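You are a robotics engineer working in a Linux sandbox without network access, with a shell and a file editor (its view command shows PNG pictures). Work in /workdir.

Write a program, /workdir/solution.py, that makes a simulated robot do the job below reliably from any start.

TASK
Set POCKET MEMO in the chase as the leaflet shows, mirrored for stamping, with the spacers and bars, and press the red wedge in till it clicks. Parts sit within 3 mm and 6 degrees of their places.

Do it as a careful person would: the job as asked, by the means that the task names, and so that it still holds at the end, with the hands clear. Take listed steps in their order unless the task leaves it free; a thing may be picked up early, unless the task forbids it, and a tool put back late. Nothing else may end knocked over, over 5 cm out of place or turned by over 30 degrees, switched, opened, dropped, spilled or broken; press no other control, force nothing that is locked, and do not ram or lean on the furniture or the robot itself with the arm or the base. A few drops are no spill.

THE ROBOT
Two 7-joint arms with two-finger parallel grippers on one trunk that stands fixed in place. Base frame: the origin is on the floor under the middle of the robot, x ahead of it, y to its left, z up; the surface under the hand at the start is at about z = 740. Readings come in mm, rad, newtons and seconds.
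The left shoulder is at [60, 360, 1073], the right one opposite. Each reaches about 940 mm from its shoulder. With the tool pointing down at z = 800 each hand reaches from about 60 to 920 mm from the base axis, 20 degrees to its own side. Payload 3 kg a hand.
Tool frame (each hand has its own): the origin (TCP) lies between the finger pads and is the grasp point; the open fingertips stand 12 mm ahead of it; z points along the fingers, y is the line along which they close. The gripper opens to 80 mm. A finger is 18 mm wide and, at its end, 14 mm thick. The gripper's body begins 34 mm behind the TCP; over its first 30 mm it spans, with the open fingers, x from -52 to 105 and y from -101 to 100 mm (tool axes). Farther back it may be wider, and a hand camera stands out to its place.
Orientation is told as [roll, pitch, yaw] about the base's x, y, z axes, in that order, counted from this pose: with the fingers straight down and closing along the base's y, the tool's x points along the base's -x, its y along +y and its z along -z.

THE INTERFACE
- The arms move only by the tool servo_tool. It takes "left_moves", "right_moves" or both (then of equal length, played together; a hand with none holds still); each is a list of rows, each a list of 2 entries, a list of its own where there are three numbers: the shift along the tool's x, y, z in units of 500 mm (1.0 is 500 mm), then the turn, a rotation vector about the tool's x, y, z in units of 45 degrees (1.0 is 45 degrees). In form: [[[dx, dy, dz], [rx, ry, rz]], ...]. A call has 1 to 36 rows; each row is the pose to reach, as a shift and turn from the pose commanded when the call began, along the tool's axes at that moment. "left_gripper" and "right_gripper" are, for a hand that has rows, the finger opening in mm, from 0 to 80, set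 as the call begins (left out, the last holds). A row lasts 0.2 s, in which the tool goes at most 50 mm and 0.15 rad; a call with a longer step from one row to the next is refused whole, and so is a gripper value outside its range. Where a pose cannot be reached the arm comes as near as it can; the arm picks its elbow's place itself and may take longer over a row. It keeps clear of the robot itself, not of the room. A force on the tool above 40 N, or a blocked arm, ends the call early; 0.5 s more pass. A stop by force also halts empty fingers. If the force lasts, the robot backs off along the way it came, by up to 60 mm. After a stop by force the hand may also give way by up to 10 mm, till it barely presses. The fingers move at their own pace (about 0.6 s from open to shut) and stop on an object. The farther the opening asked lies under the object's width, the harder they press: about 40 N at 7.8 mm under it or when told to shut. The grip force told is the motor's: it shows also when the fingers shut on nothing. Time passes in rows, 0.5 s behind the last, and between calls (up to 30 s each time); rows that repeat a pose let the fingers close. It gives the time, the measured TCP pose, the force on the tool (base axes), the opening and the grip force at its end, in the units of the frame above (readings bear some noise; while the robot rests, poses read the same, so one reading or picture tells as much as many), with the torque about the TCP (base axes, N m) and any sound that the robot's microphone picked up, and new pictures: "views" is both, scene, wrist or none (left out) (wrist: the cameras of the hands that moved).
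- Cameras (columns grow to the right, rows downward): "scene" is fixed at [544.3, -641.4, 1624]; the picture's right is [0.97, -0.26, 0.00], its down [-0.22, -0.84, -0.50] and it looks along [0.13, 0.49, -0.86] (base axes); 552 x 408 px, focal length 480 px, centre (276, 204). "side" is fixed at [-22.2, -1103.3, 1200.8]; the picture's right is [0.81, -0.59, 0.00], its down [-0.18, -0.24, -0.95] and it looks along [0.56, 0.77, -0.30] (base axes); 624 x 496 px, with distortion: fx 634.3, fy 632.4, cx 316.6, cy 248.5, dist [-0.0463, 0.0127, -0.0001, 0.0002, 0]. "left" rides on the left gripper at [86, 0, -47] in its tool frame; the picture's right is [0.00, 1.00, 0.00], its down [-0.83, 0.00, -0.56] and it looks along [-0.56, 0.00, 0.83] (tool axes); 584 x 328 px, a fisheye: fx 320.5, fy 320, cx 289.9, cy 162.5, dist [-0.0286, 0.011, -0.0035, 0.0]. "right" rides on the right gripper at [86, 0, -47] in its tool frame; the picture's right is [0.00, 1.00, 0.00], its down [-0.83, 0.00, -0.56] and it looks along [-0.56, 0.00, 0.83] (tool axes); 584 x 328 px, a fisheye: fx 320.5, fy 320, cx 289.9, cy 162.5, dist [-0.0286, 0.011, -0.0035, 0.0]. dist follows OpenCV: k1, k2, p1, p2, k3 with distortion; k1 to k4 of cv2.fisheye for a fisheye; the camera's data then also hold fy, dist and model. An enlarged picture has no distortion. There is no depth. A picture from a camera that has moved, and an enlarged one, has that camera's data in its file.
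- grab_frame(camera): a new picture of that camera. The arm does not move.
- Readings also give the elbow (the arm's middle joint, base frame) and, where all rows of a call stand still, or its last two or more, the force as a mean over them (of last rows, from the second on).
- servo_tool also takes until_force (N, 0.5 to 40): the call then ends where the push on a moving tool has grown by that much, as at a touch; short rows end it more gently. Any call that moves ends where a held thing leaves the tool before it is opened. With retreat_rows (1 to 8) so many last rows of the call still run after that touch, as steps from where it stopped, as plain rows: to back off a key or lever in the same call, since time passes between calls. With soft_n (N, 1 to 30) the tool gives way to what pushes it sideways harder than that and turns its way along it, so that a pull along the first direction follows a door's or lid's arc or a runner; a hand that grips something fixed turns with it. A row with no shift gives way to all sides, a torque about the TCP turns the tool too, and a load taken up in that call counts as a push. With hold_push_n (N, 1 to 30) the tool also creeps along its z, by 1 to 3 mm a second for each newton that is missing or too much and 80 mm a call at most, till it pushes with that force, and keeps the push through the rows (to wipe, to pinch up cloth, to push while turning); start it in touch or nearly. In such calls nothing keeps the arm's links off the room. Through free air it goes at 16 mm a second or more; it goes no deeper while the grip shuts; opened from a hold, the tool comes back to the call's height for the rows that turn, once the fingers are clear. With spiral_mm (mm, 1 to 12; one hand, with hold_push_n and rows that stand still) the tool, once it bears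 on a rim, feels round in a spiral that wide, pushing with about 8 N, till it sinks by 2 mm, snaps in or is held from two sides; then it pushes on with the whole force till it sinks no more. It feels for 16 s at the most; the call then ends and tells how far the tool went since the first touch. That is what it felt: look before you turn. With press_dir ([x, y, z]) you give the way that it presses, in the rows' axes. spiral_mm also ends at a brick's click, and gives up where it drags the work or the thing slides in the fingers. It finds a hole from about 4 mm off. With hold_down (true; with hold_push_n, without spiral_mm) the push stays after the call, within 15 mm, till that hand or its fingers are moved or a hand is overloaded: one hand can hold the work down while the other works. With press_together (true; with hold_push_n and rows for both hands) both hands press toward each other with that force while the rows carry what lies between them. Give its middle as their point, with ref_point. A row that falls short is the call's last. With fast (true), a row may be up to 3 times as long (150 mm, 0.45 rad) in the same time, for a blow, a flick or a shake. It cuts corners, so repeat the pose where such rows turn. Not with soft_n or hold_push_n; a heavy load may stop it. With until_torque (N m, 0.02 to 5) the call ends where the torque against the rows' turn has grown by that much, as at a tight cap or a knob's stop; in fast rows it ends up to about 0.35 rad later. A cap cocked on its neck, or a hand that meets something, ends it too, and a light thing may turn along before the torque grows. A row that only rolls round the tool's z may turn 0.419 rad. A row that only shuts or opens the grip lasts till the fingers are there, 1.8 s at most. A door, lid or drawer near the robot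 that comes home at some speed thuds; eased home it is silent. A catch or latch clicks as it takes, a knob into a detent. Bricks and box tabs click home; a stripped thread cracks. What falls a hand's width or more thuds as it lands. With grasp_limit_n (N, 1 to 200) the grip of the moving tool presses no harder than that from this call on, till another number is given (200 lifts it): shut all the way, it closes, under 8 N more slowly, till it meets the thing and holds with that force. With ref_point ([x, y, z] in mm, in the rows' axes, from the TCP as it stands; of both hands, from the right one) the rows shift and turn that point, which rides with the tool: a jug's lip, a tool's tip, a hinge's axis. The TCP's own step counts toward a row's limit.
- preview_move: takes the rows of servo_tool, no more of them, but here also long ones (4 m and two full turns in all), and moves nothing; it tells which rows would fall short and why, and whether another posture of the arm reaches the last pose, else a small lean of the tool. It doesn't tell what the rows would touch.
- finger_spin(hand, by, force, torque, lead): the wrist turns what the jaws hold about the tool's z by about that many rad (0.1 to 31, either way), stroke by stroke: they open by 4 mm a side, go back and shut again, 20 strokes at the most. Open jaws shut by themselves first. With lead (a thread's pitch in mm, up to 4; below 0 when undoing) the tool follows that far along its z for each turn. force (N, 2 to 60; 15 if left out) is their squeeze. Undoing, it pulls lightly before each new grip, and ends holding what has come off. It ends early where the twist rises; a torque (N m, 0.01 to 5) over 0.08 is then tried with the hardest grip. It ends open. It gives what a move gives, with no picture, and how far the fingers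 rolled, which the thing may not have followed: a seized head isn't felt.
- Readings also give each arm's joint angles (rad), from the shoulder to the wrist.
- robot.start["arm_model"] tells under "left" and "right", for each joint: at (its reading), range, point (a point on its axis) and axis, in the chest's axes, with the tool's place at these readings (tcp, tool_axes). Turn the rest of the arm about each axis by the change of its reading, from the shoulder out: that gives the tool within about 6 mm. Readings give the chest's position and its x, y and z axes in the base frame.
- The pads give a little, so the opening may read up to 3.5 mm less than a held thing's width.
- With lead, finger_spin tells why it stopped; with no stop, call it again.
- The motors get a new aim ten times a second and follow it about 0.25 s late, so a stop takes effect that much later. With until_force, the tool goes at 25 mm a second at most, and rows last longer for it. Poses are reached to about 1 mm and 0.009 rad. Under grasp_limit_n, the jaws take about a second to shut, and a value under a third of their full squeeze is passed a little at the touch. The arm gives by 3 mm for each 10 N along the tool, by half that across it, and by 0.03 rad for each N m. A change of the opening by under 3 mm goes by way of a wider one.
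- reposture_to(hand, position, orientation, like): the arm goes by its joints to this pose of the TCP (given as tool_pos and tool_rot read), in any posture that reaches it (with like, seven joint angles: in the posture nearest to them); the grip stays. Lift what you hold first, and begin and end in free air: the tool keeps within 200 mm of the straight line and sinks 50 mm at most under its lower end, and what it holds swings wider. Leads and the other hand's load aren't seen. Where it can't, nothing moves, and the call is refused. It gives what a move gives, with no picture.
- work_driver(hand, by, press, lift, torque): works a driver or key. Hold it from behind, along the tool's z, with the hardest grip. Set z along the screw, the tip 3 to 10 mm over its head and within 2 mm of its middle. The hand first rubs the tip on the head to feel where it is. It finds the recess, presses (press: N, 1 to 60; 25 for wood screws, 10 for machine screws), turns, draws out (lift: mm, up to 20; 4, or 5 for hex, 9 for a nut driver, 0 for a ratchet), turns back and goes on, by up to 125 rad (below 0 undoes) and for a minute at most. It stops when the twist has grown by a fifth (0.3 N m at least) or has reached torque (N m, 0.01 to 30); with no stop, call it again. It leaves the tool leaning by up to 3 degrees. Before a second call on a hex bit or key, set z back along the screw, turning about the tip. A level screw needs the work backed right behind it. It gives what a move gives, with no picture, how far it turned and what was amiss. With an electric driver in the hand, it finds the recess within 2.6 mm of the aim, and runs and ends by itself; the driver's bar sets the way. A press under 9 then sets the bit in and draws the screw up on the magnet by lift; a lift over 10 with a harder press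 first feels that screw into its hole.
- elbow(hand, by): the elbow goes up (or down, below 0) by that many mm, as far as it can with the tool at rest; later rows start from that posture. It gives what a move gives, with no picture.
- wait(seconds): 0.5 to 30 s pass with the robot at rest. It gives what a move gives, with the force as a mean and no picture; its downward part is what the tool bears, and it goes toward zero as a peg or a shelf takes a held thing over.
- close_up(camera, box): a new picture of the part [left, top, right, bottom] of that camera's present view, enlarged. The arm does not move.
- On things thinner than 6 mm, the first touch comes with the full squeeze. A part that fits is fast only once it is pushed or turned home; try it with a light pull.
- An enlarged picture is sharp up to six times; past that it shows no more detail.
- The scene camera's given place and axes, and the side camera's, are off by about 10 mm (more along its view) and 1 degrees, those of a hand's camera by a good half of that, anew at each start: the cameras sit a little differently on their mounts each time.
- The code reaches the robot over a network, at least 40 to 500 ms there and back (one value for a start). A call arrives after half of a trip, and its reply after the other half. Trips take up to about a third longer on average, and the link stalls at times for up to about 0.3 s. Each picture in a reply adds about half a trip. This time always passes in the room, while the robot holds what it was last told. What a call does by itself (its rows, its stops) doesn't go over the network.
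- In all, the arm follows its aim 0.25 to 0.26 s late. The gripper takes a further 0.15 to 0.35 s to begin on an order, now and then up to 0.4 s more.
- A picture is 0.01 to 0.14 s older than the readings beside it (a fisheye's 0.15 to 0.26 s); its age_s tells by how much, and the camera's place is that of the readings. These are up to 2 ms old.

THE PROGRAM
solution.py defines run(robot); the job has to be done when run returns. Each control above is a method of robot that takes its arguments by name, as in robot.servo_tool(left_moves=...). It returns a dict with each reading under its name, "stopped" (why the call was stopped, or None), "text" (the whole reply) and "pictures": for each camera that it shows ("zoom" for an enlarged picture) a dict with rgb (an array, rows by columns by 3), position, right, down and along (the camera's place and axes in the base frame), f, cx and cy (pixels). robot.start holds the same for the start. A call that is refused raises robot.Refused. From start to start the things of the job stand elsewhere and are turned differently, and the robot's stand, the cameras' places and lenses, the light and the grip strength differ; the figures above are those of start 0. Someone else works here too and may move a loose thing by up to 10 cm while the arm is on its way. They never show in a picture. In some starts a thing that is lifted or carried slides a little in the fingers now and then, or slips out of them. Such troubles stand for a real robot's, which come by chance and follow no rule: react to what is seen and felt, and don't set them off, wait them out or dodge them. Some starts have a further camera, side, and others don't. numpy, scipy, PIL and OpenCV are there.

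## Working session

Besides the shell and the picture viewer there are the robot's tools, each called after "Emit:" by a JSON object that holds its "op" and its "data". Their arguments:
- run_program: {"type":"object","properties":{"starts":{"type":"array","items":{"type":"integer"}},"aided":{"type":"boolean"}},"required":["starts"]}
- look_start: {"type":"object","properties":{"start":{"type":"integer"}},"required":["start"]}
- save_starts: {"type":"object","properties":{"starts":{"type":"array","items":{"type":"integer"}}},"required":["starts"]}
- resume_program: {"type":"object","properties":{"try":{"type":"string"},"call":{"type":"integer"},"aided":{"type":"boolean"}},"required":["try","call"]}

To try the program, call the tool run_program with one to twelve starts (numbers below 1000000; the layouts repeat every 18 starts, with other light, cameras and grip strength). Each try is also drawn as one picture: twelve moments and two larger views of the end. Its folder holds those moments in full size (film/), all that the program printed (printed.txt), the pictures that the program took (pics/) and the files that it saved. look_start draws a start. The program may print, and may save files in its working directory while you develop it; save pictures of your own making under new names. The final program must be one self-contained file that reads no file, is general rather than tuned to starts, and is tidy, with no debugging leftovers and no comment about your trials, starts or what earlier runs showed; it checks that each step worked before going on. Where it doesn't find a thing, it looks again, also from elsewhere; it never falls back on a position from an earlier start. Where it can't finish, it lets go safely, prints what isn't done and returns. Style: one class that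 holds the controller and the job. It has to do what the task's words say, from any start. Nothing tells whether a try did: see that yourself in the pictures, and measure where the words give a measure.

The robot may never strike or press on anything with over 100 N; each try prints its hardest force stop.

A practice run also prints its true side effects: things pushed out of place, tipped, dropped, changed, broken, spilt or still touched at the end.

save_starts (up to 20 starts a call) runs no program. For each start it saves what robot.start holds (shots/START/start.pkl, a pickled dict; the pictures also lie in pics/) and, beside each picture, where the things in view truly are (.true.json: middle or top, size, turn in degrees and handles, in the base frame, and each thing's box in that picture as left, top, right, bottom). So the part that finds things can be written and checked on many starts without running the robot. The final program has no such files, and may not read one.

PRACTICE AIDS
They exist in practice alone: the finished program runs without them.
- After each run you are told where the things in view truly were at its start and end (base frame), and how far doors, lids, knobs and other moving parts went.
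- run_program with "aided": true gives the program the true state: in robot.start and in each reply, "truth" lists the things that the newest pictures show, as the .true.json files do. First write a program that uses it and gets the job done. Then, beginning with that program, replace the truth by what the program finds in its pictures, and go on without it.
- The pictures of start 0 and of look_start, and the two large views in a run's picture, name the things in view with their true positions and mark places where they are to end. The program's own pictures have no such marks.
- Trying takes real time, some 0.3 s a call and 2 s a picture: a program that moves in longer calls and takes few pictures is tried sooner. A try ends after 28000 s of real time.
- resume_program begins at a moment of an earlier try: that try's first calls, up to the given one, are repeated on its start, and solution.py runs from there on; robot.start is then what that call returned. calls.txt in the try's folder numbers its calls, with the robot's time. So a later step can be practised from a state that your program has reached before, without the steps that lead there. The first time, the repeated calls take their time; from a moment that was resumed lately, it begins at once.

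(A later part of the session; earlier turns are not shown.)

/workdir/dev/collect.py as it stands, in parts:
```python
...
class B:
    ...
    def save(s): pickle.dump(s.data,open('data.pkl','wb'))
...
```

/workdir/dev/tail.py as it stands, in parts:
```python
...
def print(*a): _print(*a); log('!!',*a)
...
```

Emit:
{"op": "run_program", "data": {"starts": [85,86,87,88,89,90]}}

```text
start 85: the program ran to its end; ended at 1212 s after 691 calls; force stops 0; side effects: none; picture: runs/047_start85/film.png
truly, at the start (base frame, mm): letter p type middle [800.0, -435.0, 752.0], turned 47.0 degrees; letter o type middle [746.0, -341.0, 752.0], turned 22.0 degrees; letter c type middle [412.0, -77.0, 752.0], turned -124.0 degrees; letter k type middle [388.0, -191.0, 752.0], turned 121.0 degrees; letter e type middle [526.0, 80.0, 756.0], turned 144.0 degrees; letter t type middle [406.0, -280.0, 752.0], turned -46.0 degrees; blank spacer middle [563.0, -340.0, 752.0], turned -31.0 degrees; letter m type middle [453.0, 1.0, 752.0], turned 76.0 degrees; letter e type middle [532.0, 128.0, 756.0], turned -164.0 degrees; letter m type middle [703.0, -64.0, 752.0], turned 13.0 degrees; letter o type middle [706.0, -107.0, 752.0], turned 123.0 degrees; blank spacer middle [509.0, -9.0, 746.0], turned -80.0 degrees; wide bar middle [569.0, 322.0, 747.0], turned 48.0 degrees; narrow bar middle [638.0, -439.0, 747.0], turned -177.0 degrees; locking wedge middle [761.0, -512.0, 748.0], turned 133.0 degrees; type galley middle [600.0, 109.0, 744.0], turned -90.0 degrees
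truly, at the end (base frame, mm): letter p type middle [602.0, -122.0, 760.0], turned -90.0 degrees; letter o type middle [602.0, -106.0, 760.0], turned 90.0 degrees; letter c type middle [602.0, -88.0, 760.0], turned -90.0 degrees; letter k type middle [602.0, -71.0, 760.0], turned -90.0 degrees; letter e type middle [564.0, -90.0, 760.0], turned -90.0 degrees; letter t type middle [602.0, -39.0, 760.0], turned -90.0 degrees; blank spacer middle [564.0, -124.0, 756.0], turned 90.0 degrees; letter m type middle [564.0, -108.0, 760.0], turned -90.0 degrees; letter e type middle [602.0, -55.0, 760.0], turned -90.0 degrees; letter m type middle [564.0, -73.0, 760.0], turned -90.0 degrees; letter o type middle [564.0, -53.0, 760.0], turned -90.0 degrees; blank spacer middle [564.0, -37.0, 756.0], turned -90.0 degrees; wide bar middle [583.0, -80.0, 755.0], turned -90.0 degrees; narrow bar middle [548.0, -81.0, 755.0], turned 90.0 degrees; locking wedge middle [535.0, -80.0, 757.0], turned 89.0 degrees; letter f type middle [545.0, -220.0, 756.0], turned -95.0 degrees
Trying again: it found no way there; nothing moved.
Trying again: the spacer met something on its way into the chase.
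Trying again: the spacer met something on its way into the chase.
All is in place, and the wedge has clicked.

start 86: the program ran to its end; ended at 1543 s after 683 calls; force stops 0; side effects: none; picture: runs/047_start86/film.png
truly, at the start (base frame, mm): letter p type middle [785.0, -349.0, 752.0], turned 21.0 degrees; letter o type middle [917.0, -273.0, 752.0], turned -78.0 degrees; letter c type middle [646.0, 348.0, 752.0], turned 150.0 degrees; letter k type middle [832.0, -264.0, 752.0], turned 63.0 degrees; letter e type middle [561.0, 37.0, 752.0], turned -7.0 degrees; letter t type middle [646.0, -290.0, 756.0], turned -164.0 degrees; blank spacer middle [717.0, -129.0, 748.0], turned 2.0 degrees; letter m type middle [450.0, 60.0, 752.0], turned -69.0 degrees; letter e type middle [756.0, -106.0, 752.0], turned 167.0 degrees; letter m type middle [535.0, -31.0, 752.0], turned 41.0 degrees; letter o type middle [587.0, -443.0, 752.0], turned -158.0 degrees; blank spacer middle [436.0, 270.0, 748.0], turned 77.0 degrees; wide bar middle [388.0, 49.0, 747.0], turned 85.0 degrees; narrow bar middle [701.0, -477.0, 747.0], turned 84.0 degrees; locking wedge middle [843.0, -364.0, 748.0], turned -171.0 degrees; type galley middle [654.0, 146.0, 744.0], turned -92.0 degrees
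truly, at the end (base frame, mm): letter p type middle [652.0, -122.0, 760.0], turned -90.0 degrees; letter o type middle [614.0, -52.0, 760.0], turned 90.0 degrees; letter c type middle [652.0, -87.0, 760.0], turned -90.0 degrees; letter k type middle [652.0, -70.0, 760.0], turned -90.0 degrees; letter e type middle [652.0, -54.0, 760.0], turned -90.0 degrees; letter t type middle [652.0, -38.0, 760.0], turned -90.0 degrees; blank spacer middle [614.0, -36.0, 756.0], turned -90.0 degrees; letter m type middle [614.0, -72.0, 760.0], turned -90.0 degrees; letter e type middle [614.0, -90.0, 760.0], turned -90.0 degrees; letter m type middle [614.0, -107.0, 760.0], turned -90.0 degrees; letter o type middle [652.0, -105.0, 760.0], turned -90.0 degrees; blank spacer middle [614.0, -124.0, 756.0], turned -90.0 degrees; wide bar middle [633.0, -80.0, 755.0], turned 90.0 degrees; narrow bar middle [598.0, -81.0, 755.0], turned 90.0 degrees; locking wedge middle [585.0, -80.0, 757.0], turned -90.0 degrees; letter f type middle [595.0, -220.0, 756.0], turned -95.0 degrees
Trying again: the wide bar met something on its way into the chase.
Trying again: the wide bar has moved.
All is in place, and the wedge has clicked.

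start 87: the program ran to its end; ended at 1020 s after 556 calls; force stops 0; side effects: none; picture: runs/047_start87/film.png
truly, at the start (base frame, mm): letter p type middle [556.0, 5.0, 752.0], turned 43.0 degrees; letter o type middle [498.0, -66.0, 752.0], turned 67.0 degrees; letter c type middle [774.0, -67.0, 752.0], turned -30.0 degrees; letter k type middle [570.0, -60.0, 752.0], turned -154.0 degrees; letter e type middle [768.0, 335.0, 752.0], turned -14.0 degrees; letter t type middle [728.0, -170.0, 752.0], turned -54.0 degrees; blank spacer middle [509.0, -185.0, 748.0], turned 113.0 degrees; letter m type middle [780.0, 27.0, 756.0], turned -58.0 degrees; letter e type middle [586.0, 307.0, 752.0], turned 94.0 degrees; letter m type middle [558.0, 263.0, 752.0], turned -4.0 degrees; letter o type middle [731.0, -243.0, 756.0], turned 143.0 degrees; blank spacer middle [788.0, -150.0, 748.0], turned 13.0 degrees; wide bar middle [686.0, 272.0, 747.0], turned -31.0 degrees; narrow bar middle [557.0, -433.0, 747.0], turned -157.0 degrees; locking wedge middle [765.0, -478.0, 748.0], turned 147.0 degrees; type galley middle [708.0, 105.0, 744.0], turned -91.0 degrees
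truly, at the end (base frame, mm): letter p type middle [702.0, -122.0, 760.0], turned -90.0 degrees; letter o type middle [702.0, -106.0, 760.0], turned 90.0 degrees; letter c type middle [702.0, -88.0, 760.0], turned -90.0 degrees; letter k type middle [703.0, -71.0, 760.0], turned -90.0 degrees; letter e type middle [664.0, -90.0, 760.0], turned -90.0 degrees; letter t type middle [703.0, -39.0, 760.0], turned -90.0 degrees; blank spacer middle [665.0, -37.0, 756.0], turned 90.0 degrees; letter m type middle [664.0, -108.0, 760.0], turned -90.0 degrees; letter e type middle [703.0, -55.0, 760.0], turned -90.0 degrees; letter m type middle [665.0, -73.0, 760.0], turned -90.0 degrees; letter o type middle [665.0, -52.0, 760.0], turned 90.0 degrees; blank spacer middle [664.0, -124.0, 756.0], turned 90.0 degrees; wide bar middle [684.0, -80.0, 755.0], turned -90.0 degrees; narrow bar middle [649.0, -80.0, 755.0], turned -90.0 degrees; locking wedge middle [636.0, -80.0, 757.0], turned 89.0 degrees
Trying again: the T has slipped out of the fingers.
All is in place, and the wedge has clicked.

start 88: the program ran to its end; ended at 927 s after 532 calls; force stops 0; side effects: none; picture: runs/047_start88/film.png
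truly, at the start (base frame, mm): letter p type middle [517.0, -146.0, 752.0], turned -37.0 degrees; letter o type middle [795.0, -370.0, 752.0], turned -58.0 degrees; letter c type middle [509.0, -40.0, 752.0], turned 110.0 degrees; letter k type middle [852.0, -281.0, 752.0], turned -31.0 degrees; letter e type middle [557.0, 80.0, 752.0], turned -108.0 degrees; letter t type middle [426.0, -368.0, 752.0], turned -138.0 degrees; blank spacer middle [660.0, -430.0, 748.0], turned -143.0 degrees; letter m type middle [477.0, 25.0, 752.0], turned 175.0 degrees; letter e type middle [618.0, 157.0, 756.0], turned 164.0 degrees; letter m type middle [435.0, 283.0, 752.0], turned 128.0 degrees; letter o type middle [689.0, -306.0, 756.0], turned 0.0 degrees; blank spacer middle [495.0, 160.0, 748.0], turned -139.0 degrees; wide bar middle [550.0, 391.0, 747.0], turned -92.0 degrees; narrow bar middle [540.0, -409.0, 747.0], turned 128.0 degrees; locking wedge middle [393.0, -247.0, 748.0], turned -122.0 degrees; letter n type middle [692.0, 166.0, 756.0], turned -104.0 degrees
truly, at the end (base frame, mm): letter p type middle [652.0, -72.0, 760.0], turned -90.0 degrees; letter o type middle [614.0, -2.0, 760.0], turned -90.0 degrees; letter c type middle [652.0, -37.0, 760.0], turned -90.0 degrees; letter k type middle [652.0, -20.0, 760.0], turned -90.0 degrees; letter e type middle [652.0, -4.0, 760.0], turned -90.0 degrees; letter t type middle [652.0, 11.0, 760.0], turned -90.0 degrees; blank spacer middle [614.0, 14.0, 756.0], turned -90.0 degrees; letter m type middle [614.0, -57.0, 760.0], turned -90.0 degrees; letter e type middle [614.0, -40.0, 760.0], turned -90.0 degrees; letter m type middle [614.0, -22.0, 760.0], turned -90.0 degrees; letter o type middle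 [652.0, -55.0, 760.0], turned -90.0 degrees; blank spacer middle [614.0, -74.0, 756.0], turned 90.0 degrees; wide bar middle [633.0, -30.0, 755.0], turned 90.0 degrees; narrow bar middle [598.0, -30.0, 755.0], turned -90.0 degrees; locking wedge middle [585.0, -30.0, 757.0], turned 90.0 degrees; letter f type middle [588.0, -186.0, 756.0], turned -93.0 degrees
All is in place, and the wedge has clicked.

start 89: the program ran to its end; ended at 981 s after 564 calls; force stops 0; side effects: none; picture: runs/047_start89/film.png
truly, at the start (base frame, mm): letter p type middle [555.0, -95.0, 752.0], turned -9.0 degrees; letter o type middle [696.0, -201.0, 756.0], turned 67.0 degrees; letter c type middle [799.0, 28.0, 752.0], turned -88.0 degrees; letter k type middle [796.0, -363.0, 752.0], turned 123.0 degrees; letter e type middle [665.0, 342.0, 752.0], turned 176.0 degrees; letter t type middle [697.0, -363.0, 752.0], turned -72.0 degrees; blank spacer middle [706.0, -148.0, 752.0], turned -142.0 degrees; letter m type middle [604.0, 73.0, 752.0], turned -67.0 degrees; letter e type middle [804.0, -55.0, 752.0], turned -175.0 degrees; letter m type middle [725.0, 133.0, 756.0], turned 81.0 degrees; letter o type middle [562.0, -36.0, 752.0], turned -119.0 degrees; blank spacer middle [504.0, -53.0, 748.0], turned 174.0 degrees; wide bar middle [492.0, 262.0, 747.0], turned 54.0 degrees; narrow bar middle [519.0, -293.0, 747.0], turned 111.0 degrees; locking wedge middle [926.0, -240.0, 748.0], turned 129.0 degrees; type galley middle [717.0, 202.0, 744.0], turned -87.0 degrees
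truly, at the end (base frame, mm): letter p type middle [702.0, -72.0, 760.0], turned -90.0 degrees; letter o type middle [664.0, -2.0, 760.0], turned 90.0 degrees; letter c type middle [702.0, -38.0, 760.0], turned -90.0 degrees; letter k type middle [702.0, -21.0, 760.0], turned -90.0 degrees; letter e type middle [664.0, -40.0, 760.0], turned -90.0 degrees; letter t type middle [702.0, 11.0, 760.0], turned -90.0 degrees; blank spacer middle [664.0, -74.0, 756.0], turned -90.0 degrees; letter m type middle [664.0, -58.0, 760.0], turned -90.0 degrees; letter e type middle [702.0, -5.0, 760.0], turned -90.0 degrees; letter m type middle [664.0, -22.0, 760.0], turned -90.0 degrees; letter o type middle [702.0, -55.0, 760.0], turned -90.0 degrees; blank spacer middle [664.0, 13.0, 756.0], turned 90.0 degrees; wide bar middle [683.0, -30.0, 755.0], turned 90.0 degrees; narrow bar middle [648.0, -30.0, 755.0], turned -90.0 degrees; locking wedge middle [635.0, -30.0, 757.0], turned -89.0 degrees
Trying again: the M has moved.
All is in place, and the wedge has clicked.

start 90: the program ran to its end; ended at 1153 s after 660 calls; force stops 0; side effects: none; picture: runs/047_start90/film.png
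truly, at the start (base frame, mm): letter p type middle [583.0, -154.0, 752.0], turned 12.0 degrees; letter o type middle [938.0, -380.0, 752.0], turned -124.0 degrees; letter c type middle [855.0, -12.0, 752.0], turned 173.0 degrees; letter k type middle [834.0, -441.0, 752.0], turned -73.0 degrees; letter e type middle [535.0, -13.0, 752.0], turned 36.0 degrees; letter t type middle [686.0, -413.0, 752.0], turned 72.0 degrees; blank spacer middle [619.0, -372.0, 748.0], turned -37.0 degrees; letter m type middle [552.0, -71.0, 752.0], turned -179.0 degrees; letter e type middle [688.0, 342.0, 752.0], turned -59.0 degrees; letter m type middle [601.0, -37.0, 752.0], turned 62.0 degrees; letter o type middle [599.0, -331.0, 752.0], turned 123.0 degrees; blank spacer middle [736.0, 300.0, 748.0], turned 177.0 degrees; wide bar middle [637.0, 279.0, 747.0], turned 146.0 degrees; narrow bar middle [655.0, -480.0, 747.0], turned 174.0 degrees; locking wedge middle [745.0, -425.0, 748.0], turned -37.0 degrees; type galley middle [750.0, 115.0, 744.0], turned -90.0 degrees
truly, at the end (base frame, mm): letter p type middle [752.0, -122.0, 760.0], turned -90.0 degrees; letter o type middle [714.0, -52.0, 760.0], turned -90.0 degrees; letter c type middle [752.0, -87.0, 760.0], turned -90.0 degrees; letter k type middle [752.0, -70.0, 760.0], turned -90.0 degrees; letter e type middle [752.0, -55.0, 760.0], turned -90.0 degrees; letter t type middle [752.0, -39.0, 760.0], turned -90.0 degrees; blank spacer middle [714.0, -124.0, 756.0], turned 90.0 degrees; letter m type middle [714.0, -107.0, 760.0], turned -90.0 degrees; letter e type middle [714.0, -90.0, 760.0], turned -90.0 degrees; letter m type middle [714.0, -72.0, 760.0], turned -90.0 degrees; letter o type middle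 [752.0, -105.0, 760.0], turned 90.0 degrees; blank spacer middle [714.0, -36.0, 756.0], turned 90.0 degrees; wide bar middle [733.0, -80.0, 755.0], turned -90.0 degrees; narrow bar middle [698.0, -80.0, 755.0], turned 90.0 degrees; locking wedge middle [685.0, -80.0, 757.0], turned -89.0 degrees
Trying again: the O has moved.
Trying again: the narrow bar met something on its way into the chase.
Trying again: the narrow bar met something on its way into the chase.
All is in place, and the wedge has clicked.
```

```bash
cd /workdir && ls runs/047_start85 && ls runs/047_start85/film && ls runs/047_start85/pics | tail -6 && python3 - <<'E'
import glob
from PIL import Image, ImageDraw
ims=[]
for s in range(85,91):
    f=sorted(glob.glob(f'runs/047_start{s}/pics/*.png'))
    z=[x for x in f if 'zoom' in x]
    p=(z or f)[-1]
    print(s,p)
    im=Image.open(p).convert('RGB'); im.thumbnail((560,420)); ImageDraw.Draw(im).text((5,5),str(s),fill=(255,255,0)); ims.append(im)
W=max(i.width for i in ims);H=max(i.height for i in ims)
o=Image.new('RGB',(3*W,2*H))
for k,i in enumerate(ims): o.paste(i,((k%3)*W,(k//3)*H))
o.save('pics/ends047.png'); print(o.size)
E
```

```text
calls.txt
film
film.png
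pics
printed.txt
solution.py
00_0s.png
01_40s.png
02_83s.png
03_149s.png
04_216s.png
05_305s.png
06_383s.png
07_527s.png
08_723s.png
09_892s.png
10_1045s.png
11_1212s.png
736_zoom.json
736_zoom.png
737_zoom.json
737_zoom.png
743_zoom.json
743_zoom.png
85 runs/047_start85/pics/743_zoom.png
86 runs/047_start86/pics/740_zoom.png
87 runs/047_start87/pics/604_zoom.png
88 runs/047_start88/pics/580_zoom.png
89 runs/047_start89/pics/613_zoom.png
90 runs/047_start90/pics/712_zoom.png
(1260, 840)
```

View /workdir/runs/047_start85/film.png

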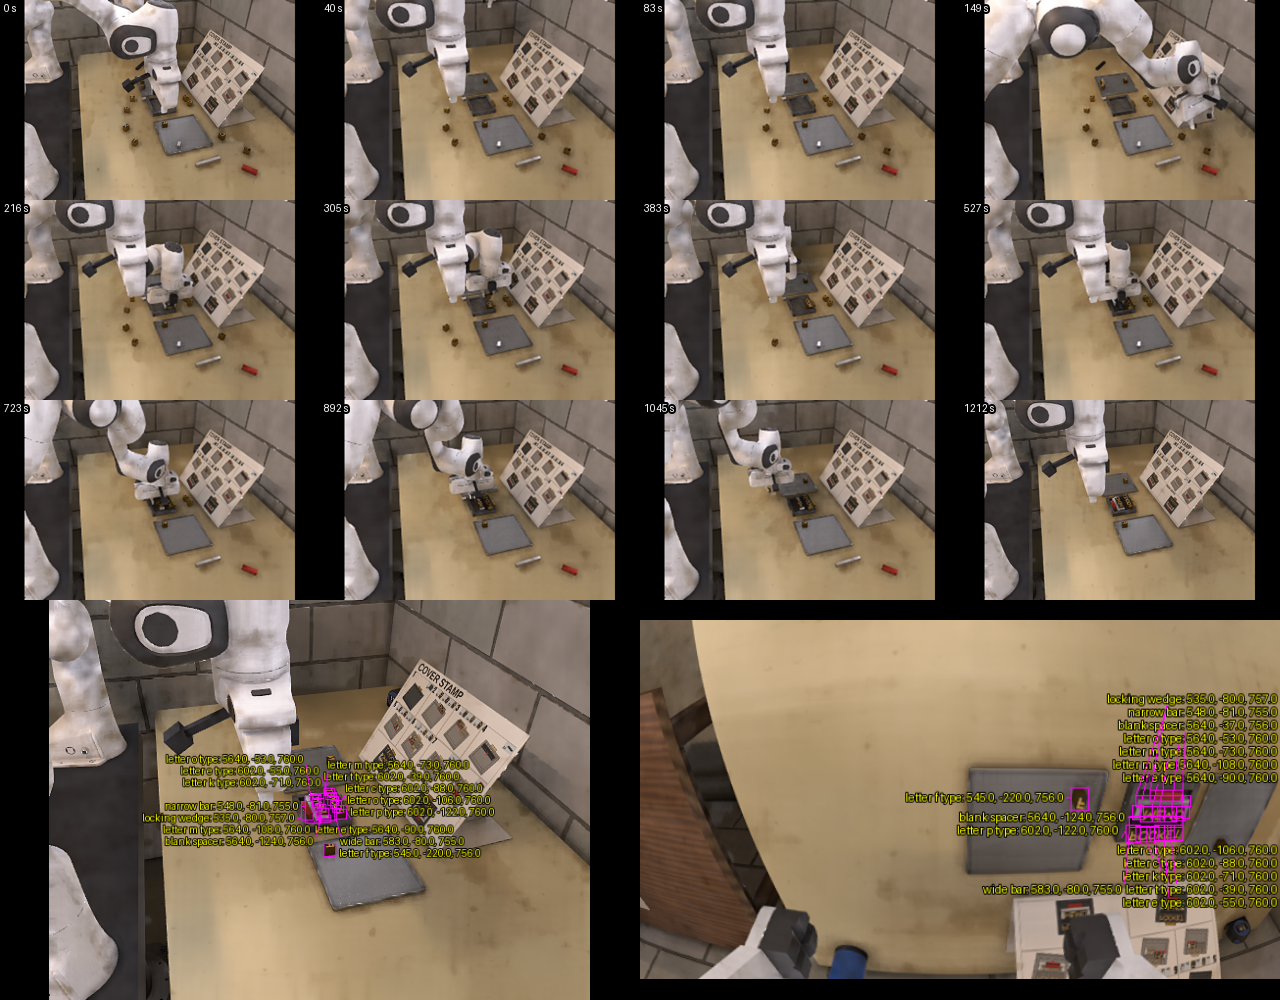

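View /workdir/pics/ends047.png

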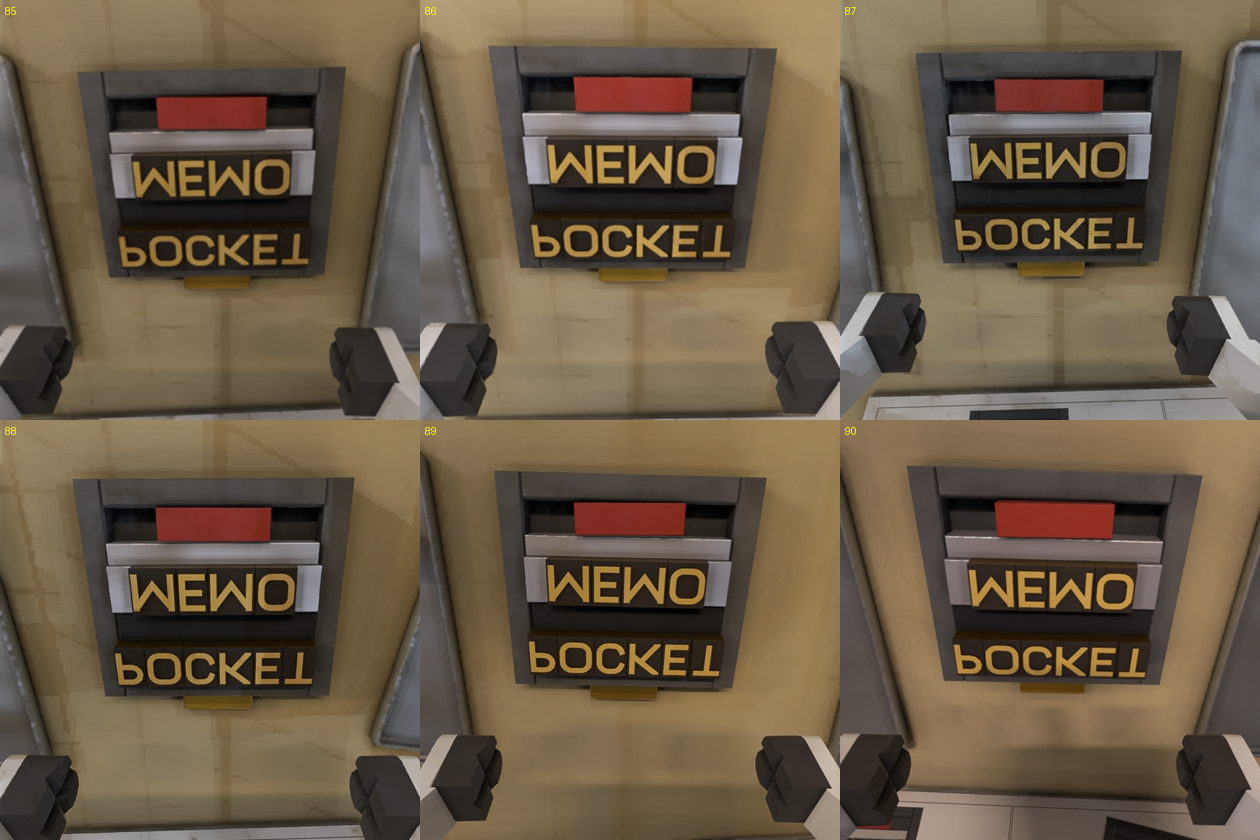

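```bash
cd /workdir && cmp solution.py keep/final_046.py && cmp solution.py runs/047_start90/solution.py && echo "solution.py unchanged" && grep -h "Trying again" runs/046_start*/printed.txt runs/047_start*/printed.txt | sed -E 's/the (.|spacer|wide bar|narrow bar|wedge) /the X /' | sort | uniq -c && grep -l "All is in place" runs/046_start*/printed.txt runs/047_start*/printed.txt | wc -l && grep -c "slipped" runs/046_start*/printed.txt runs/047_start*/printed.txt | grep -v ":0"
```

```text
solution.py unchanged
      1 Trying again: it found no way there; nothing moved.
      1 Trying again: the X found nothing to rest against.
      8 Trying again: the X has moved.
      6 Trying again: the X has slipped out of the fingers.
      7 Trying again: the X met something on its way into the chase.
18
runs/046_start79/printed.txt:4
runs/046_start81/printed.txt:1
runs/047_start87/printed.txt:1
```

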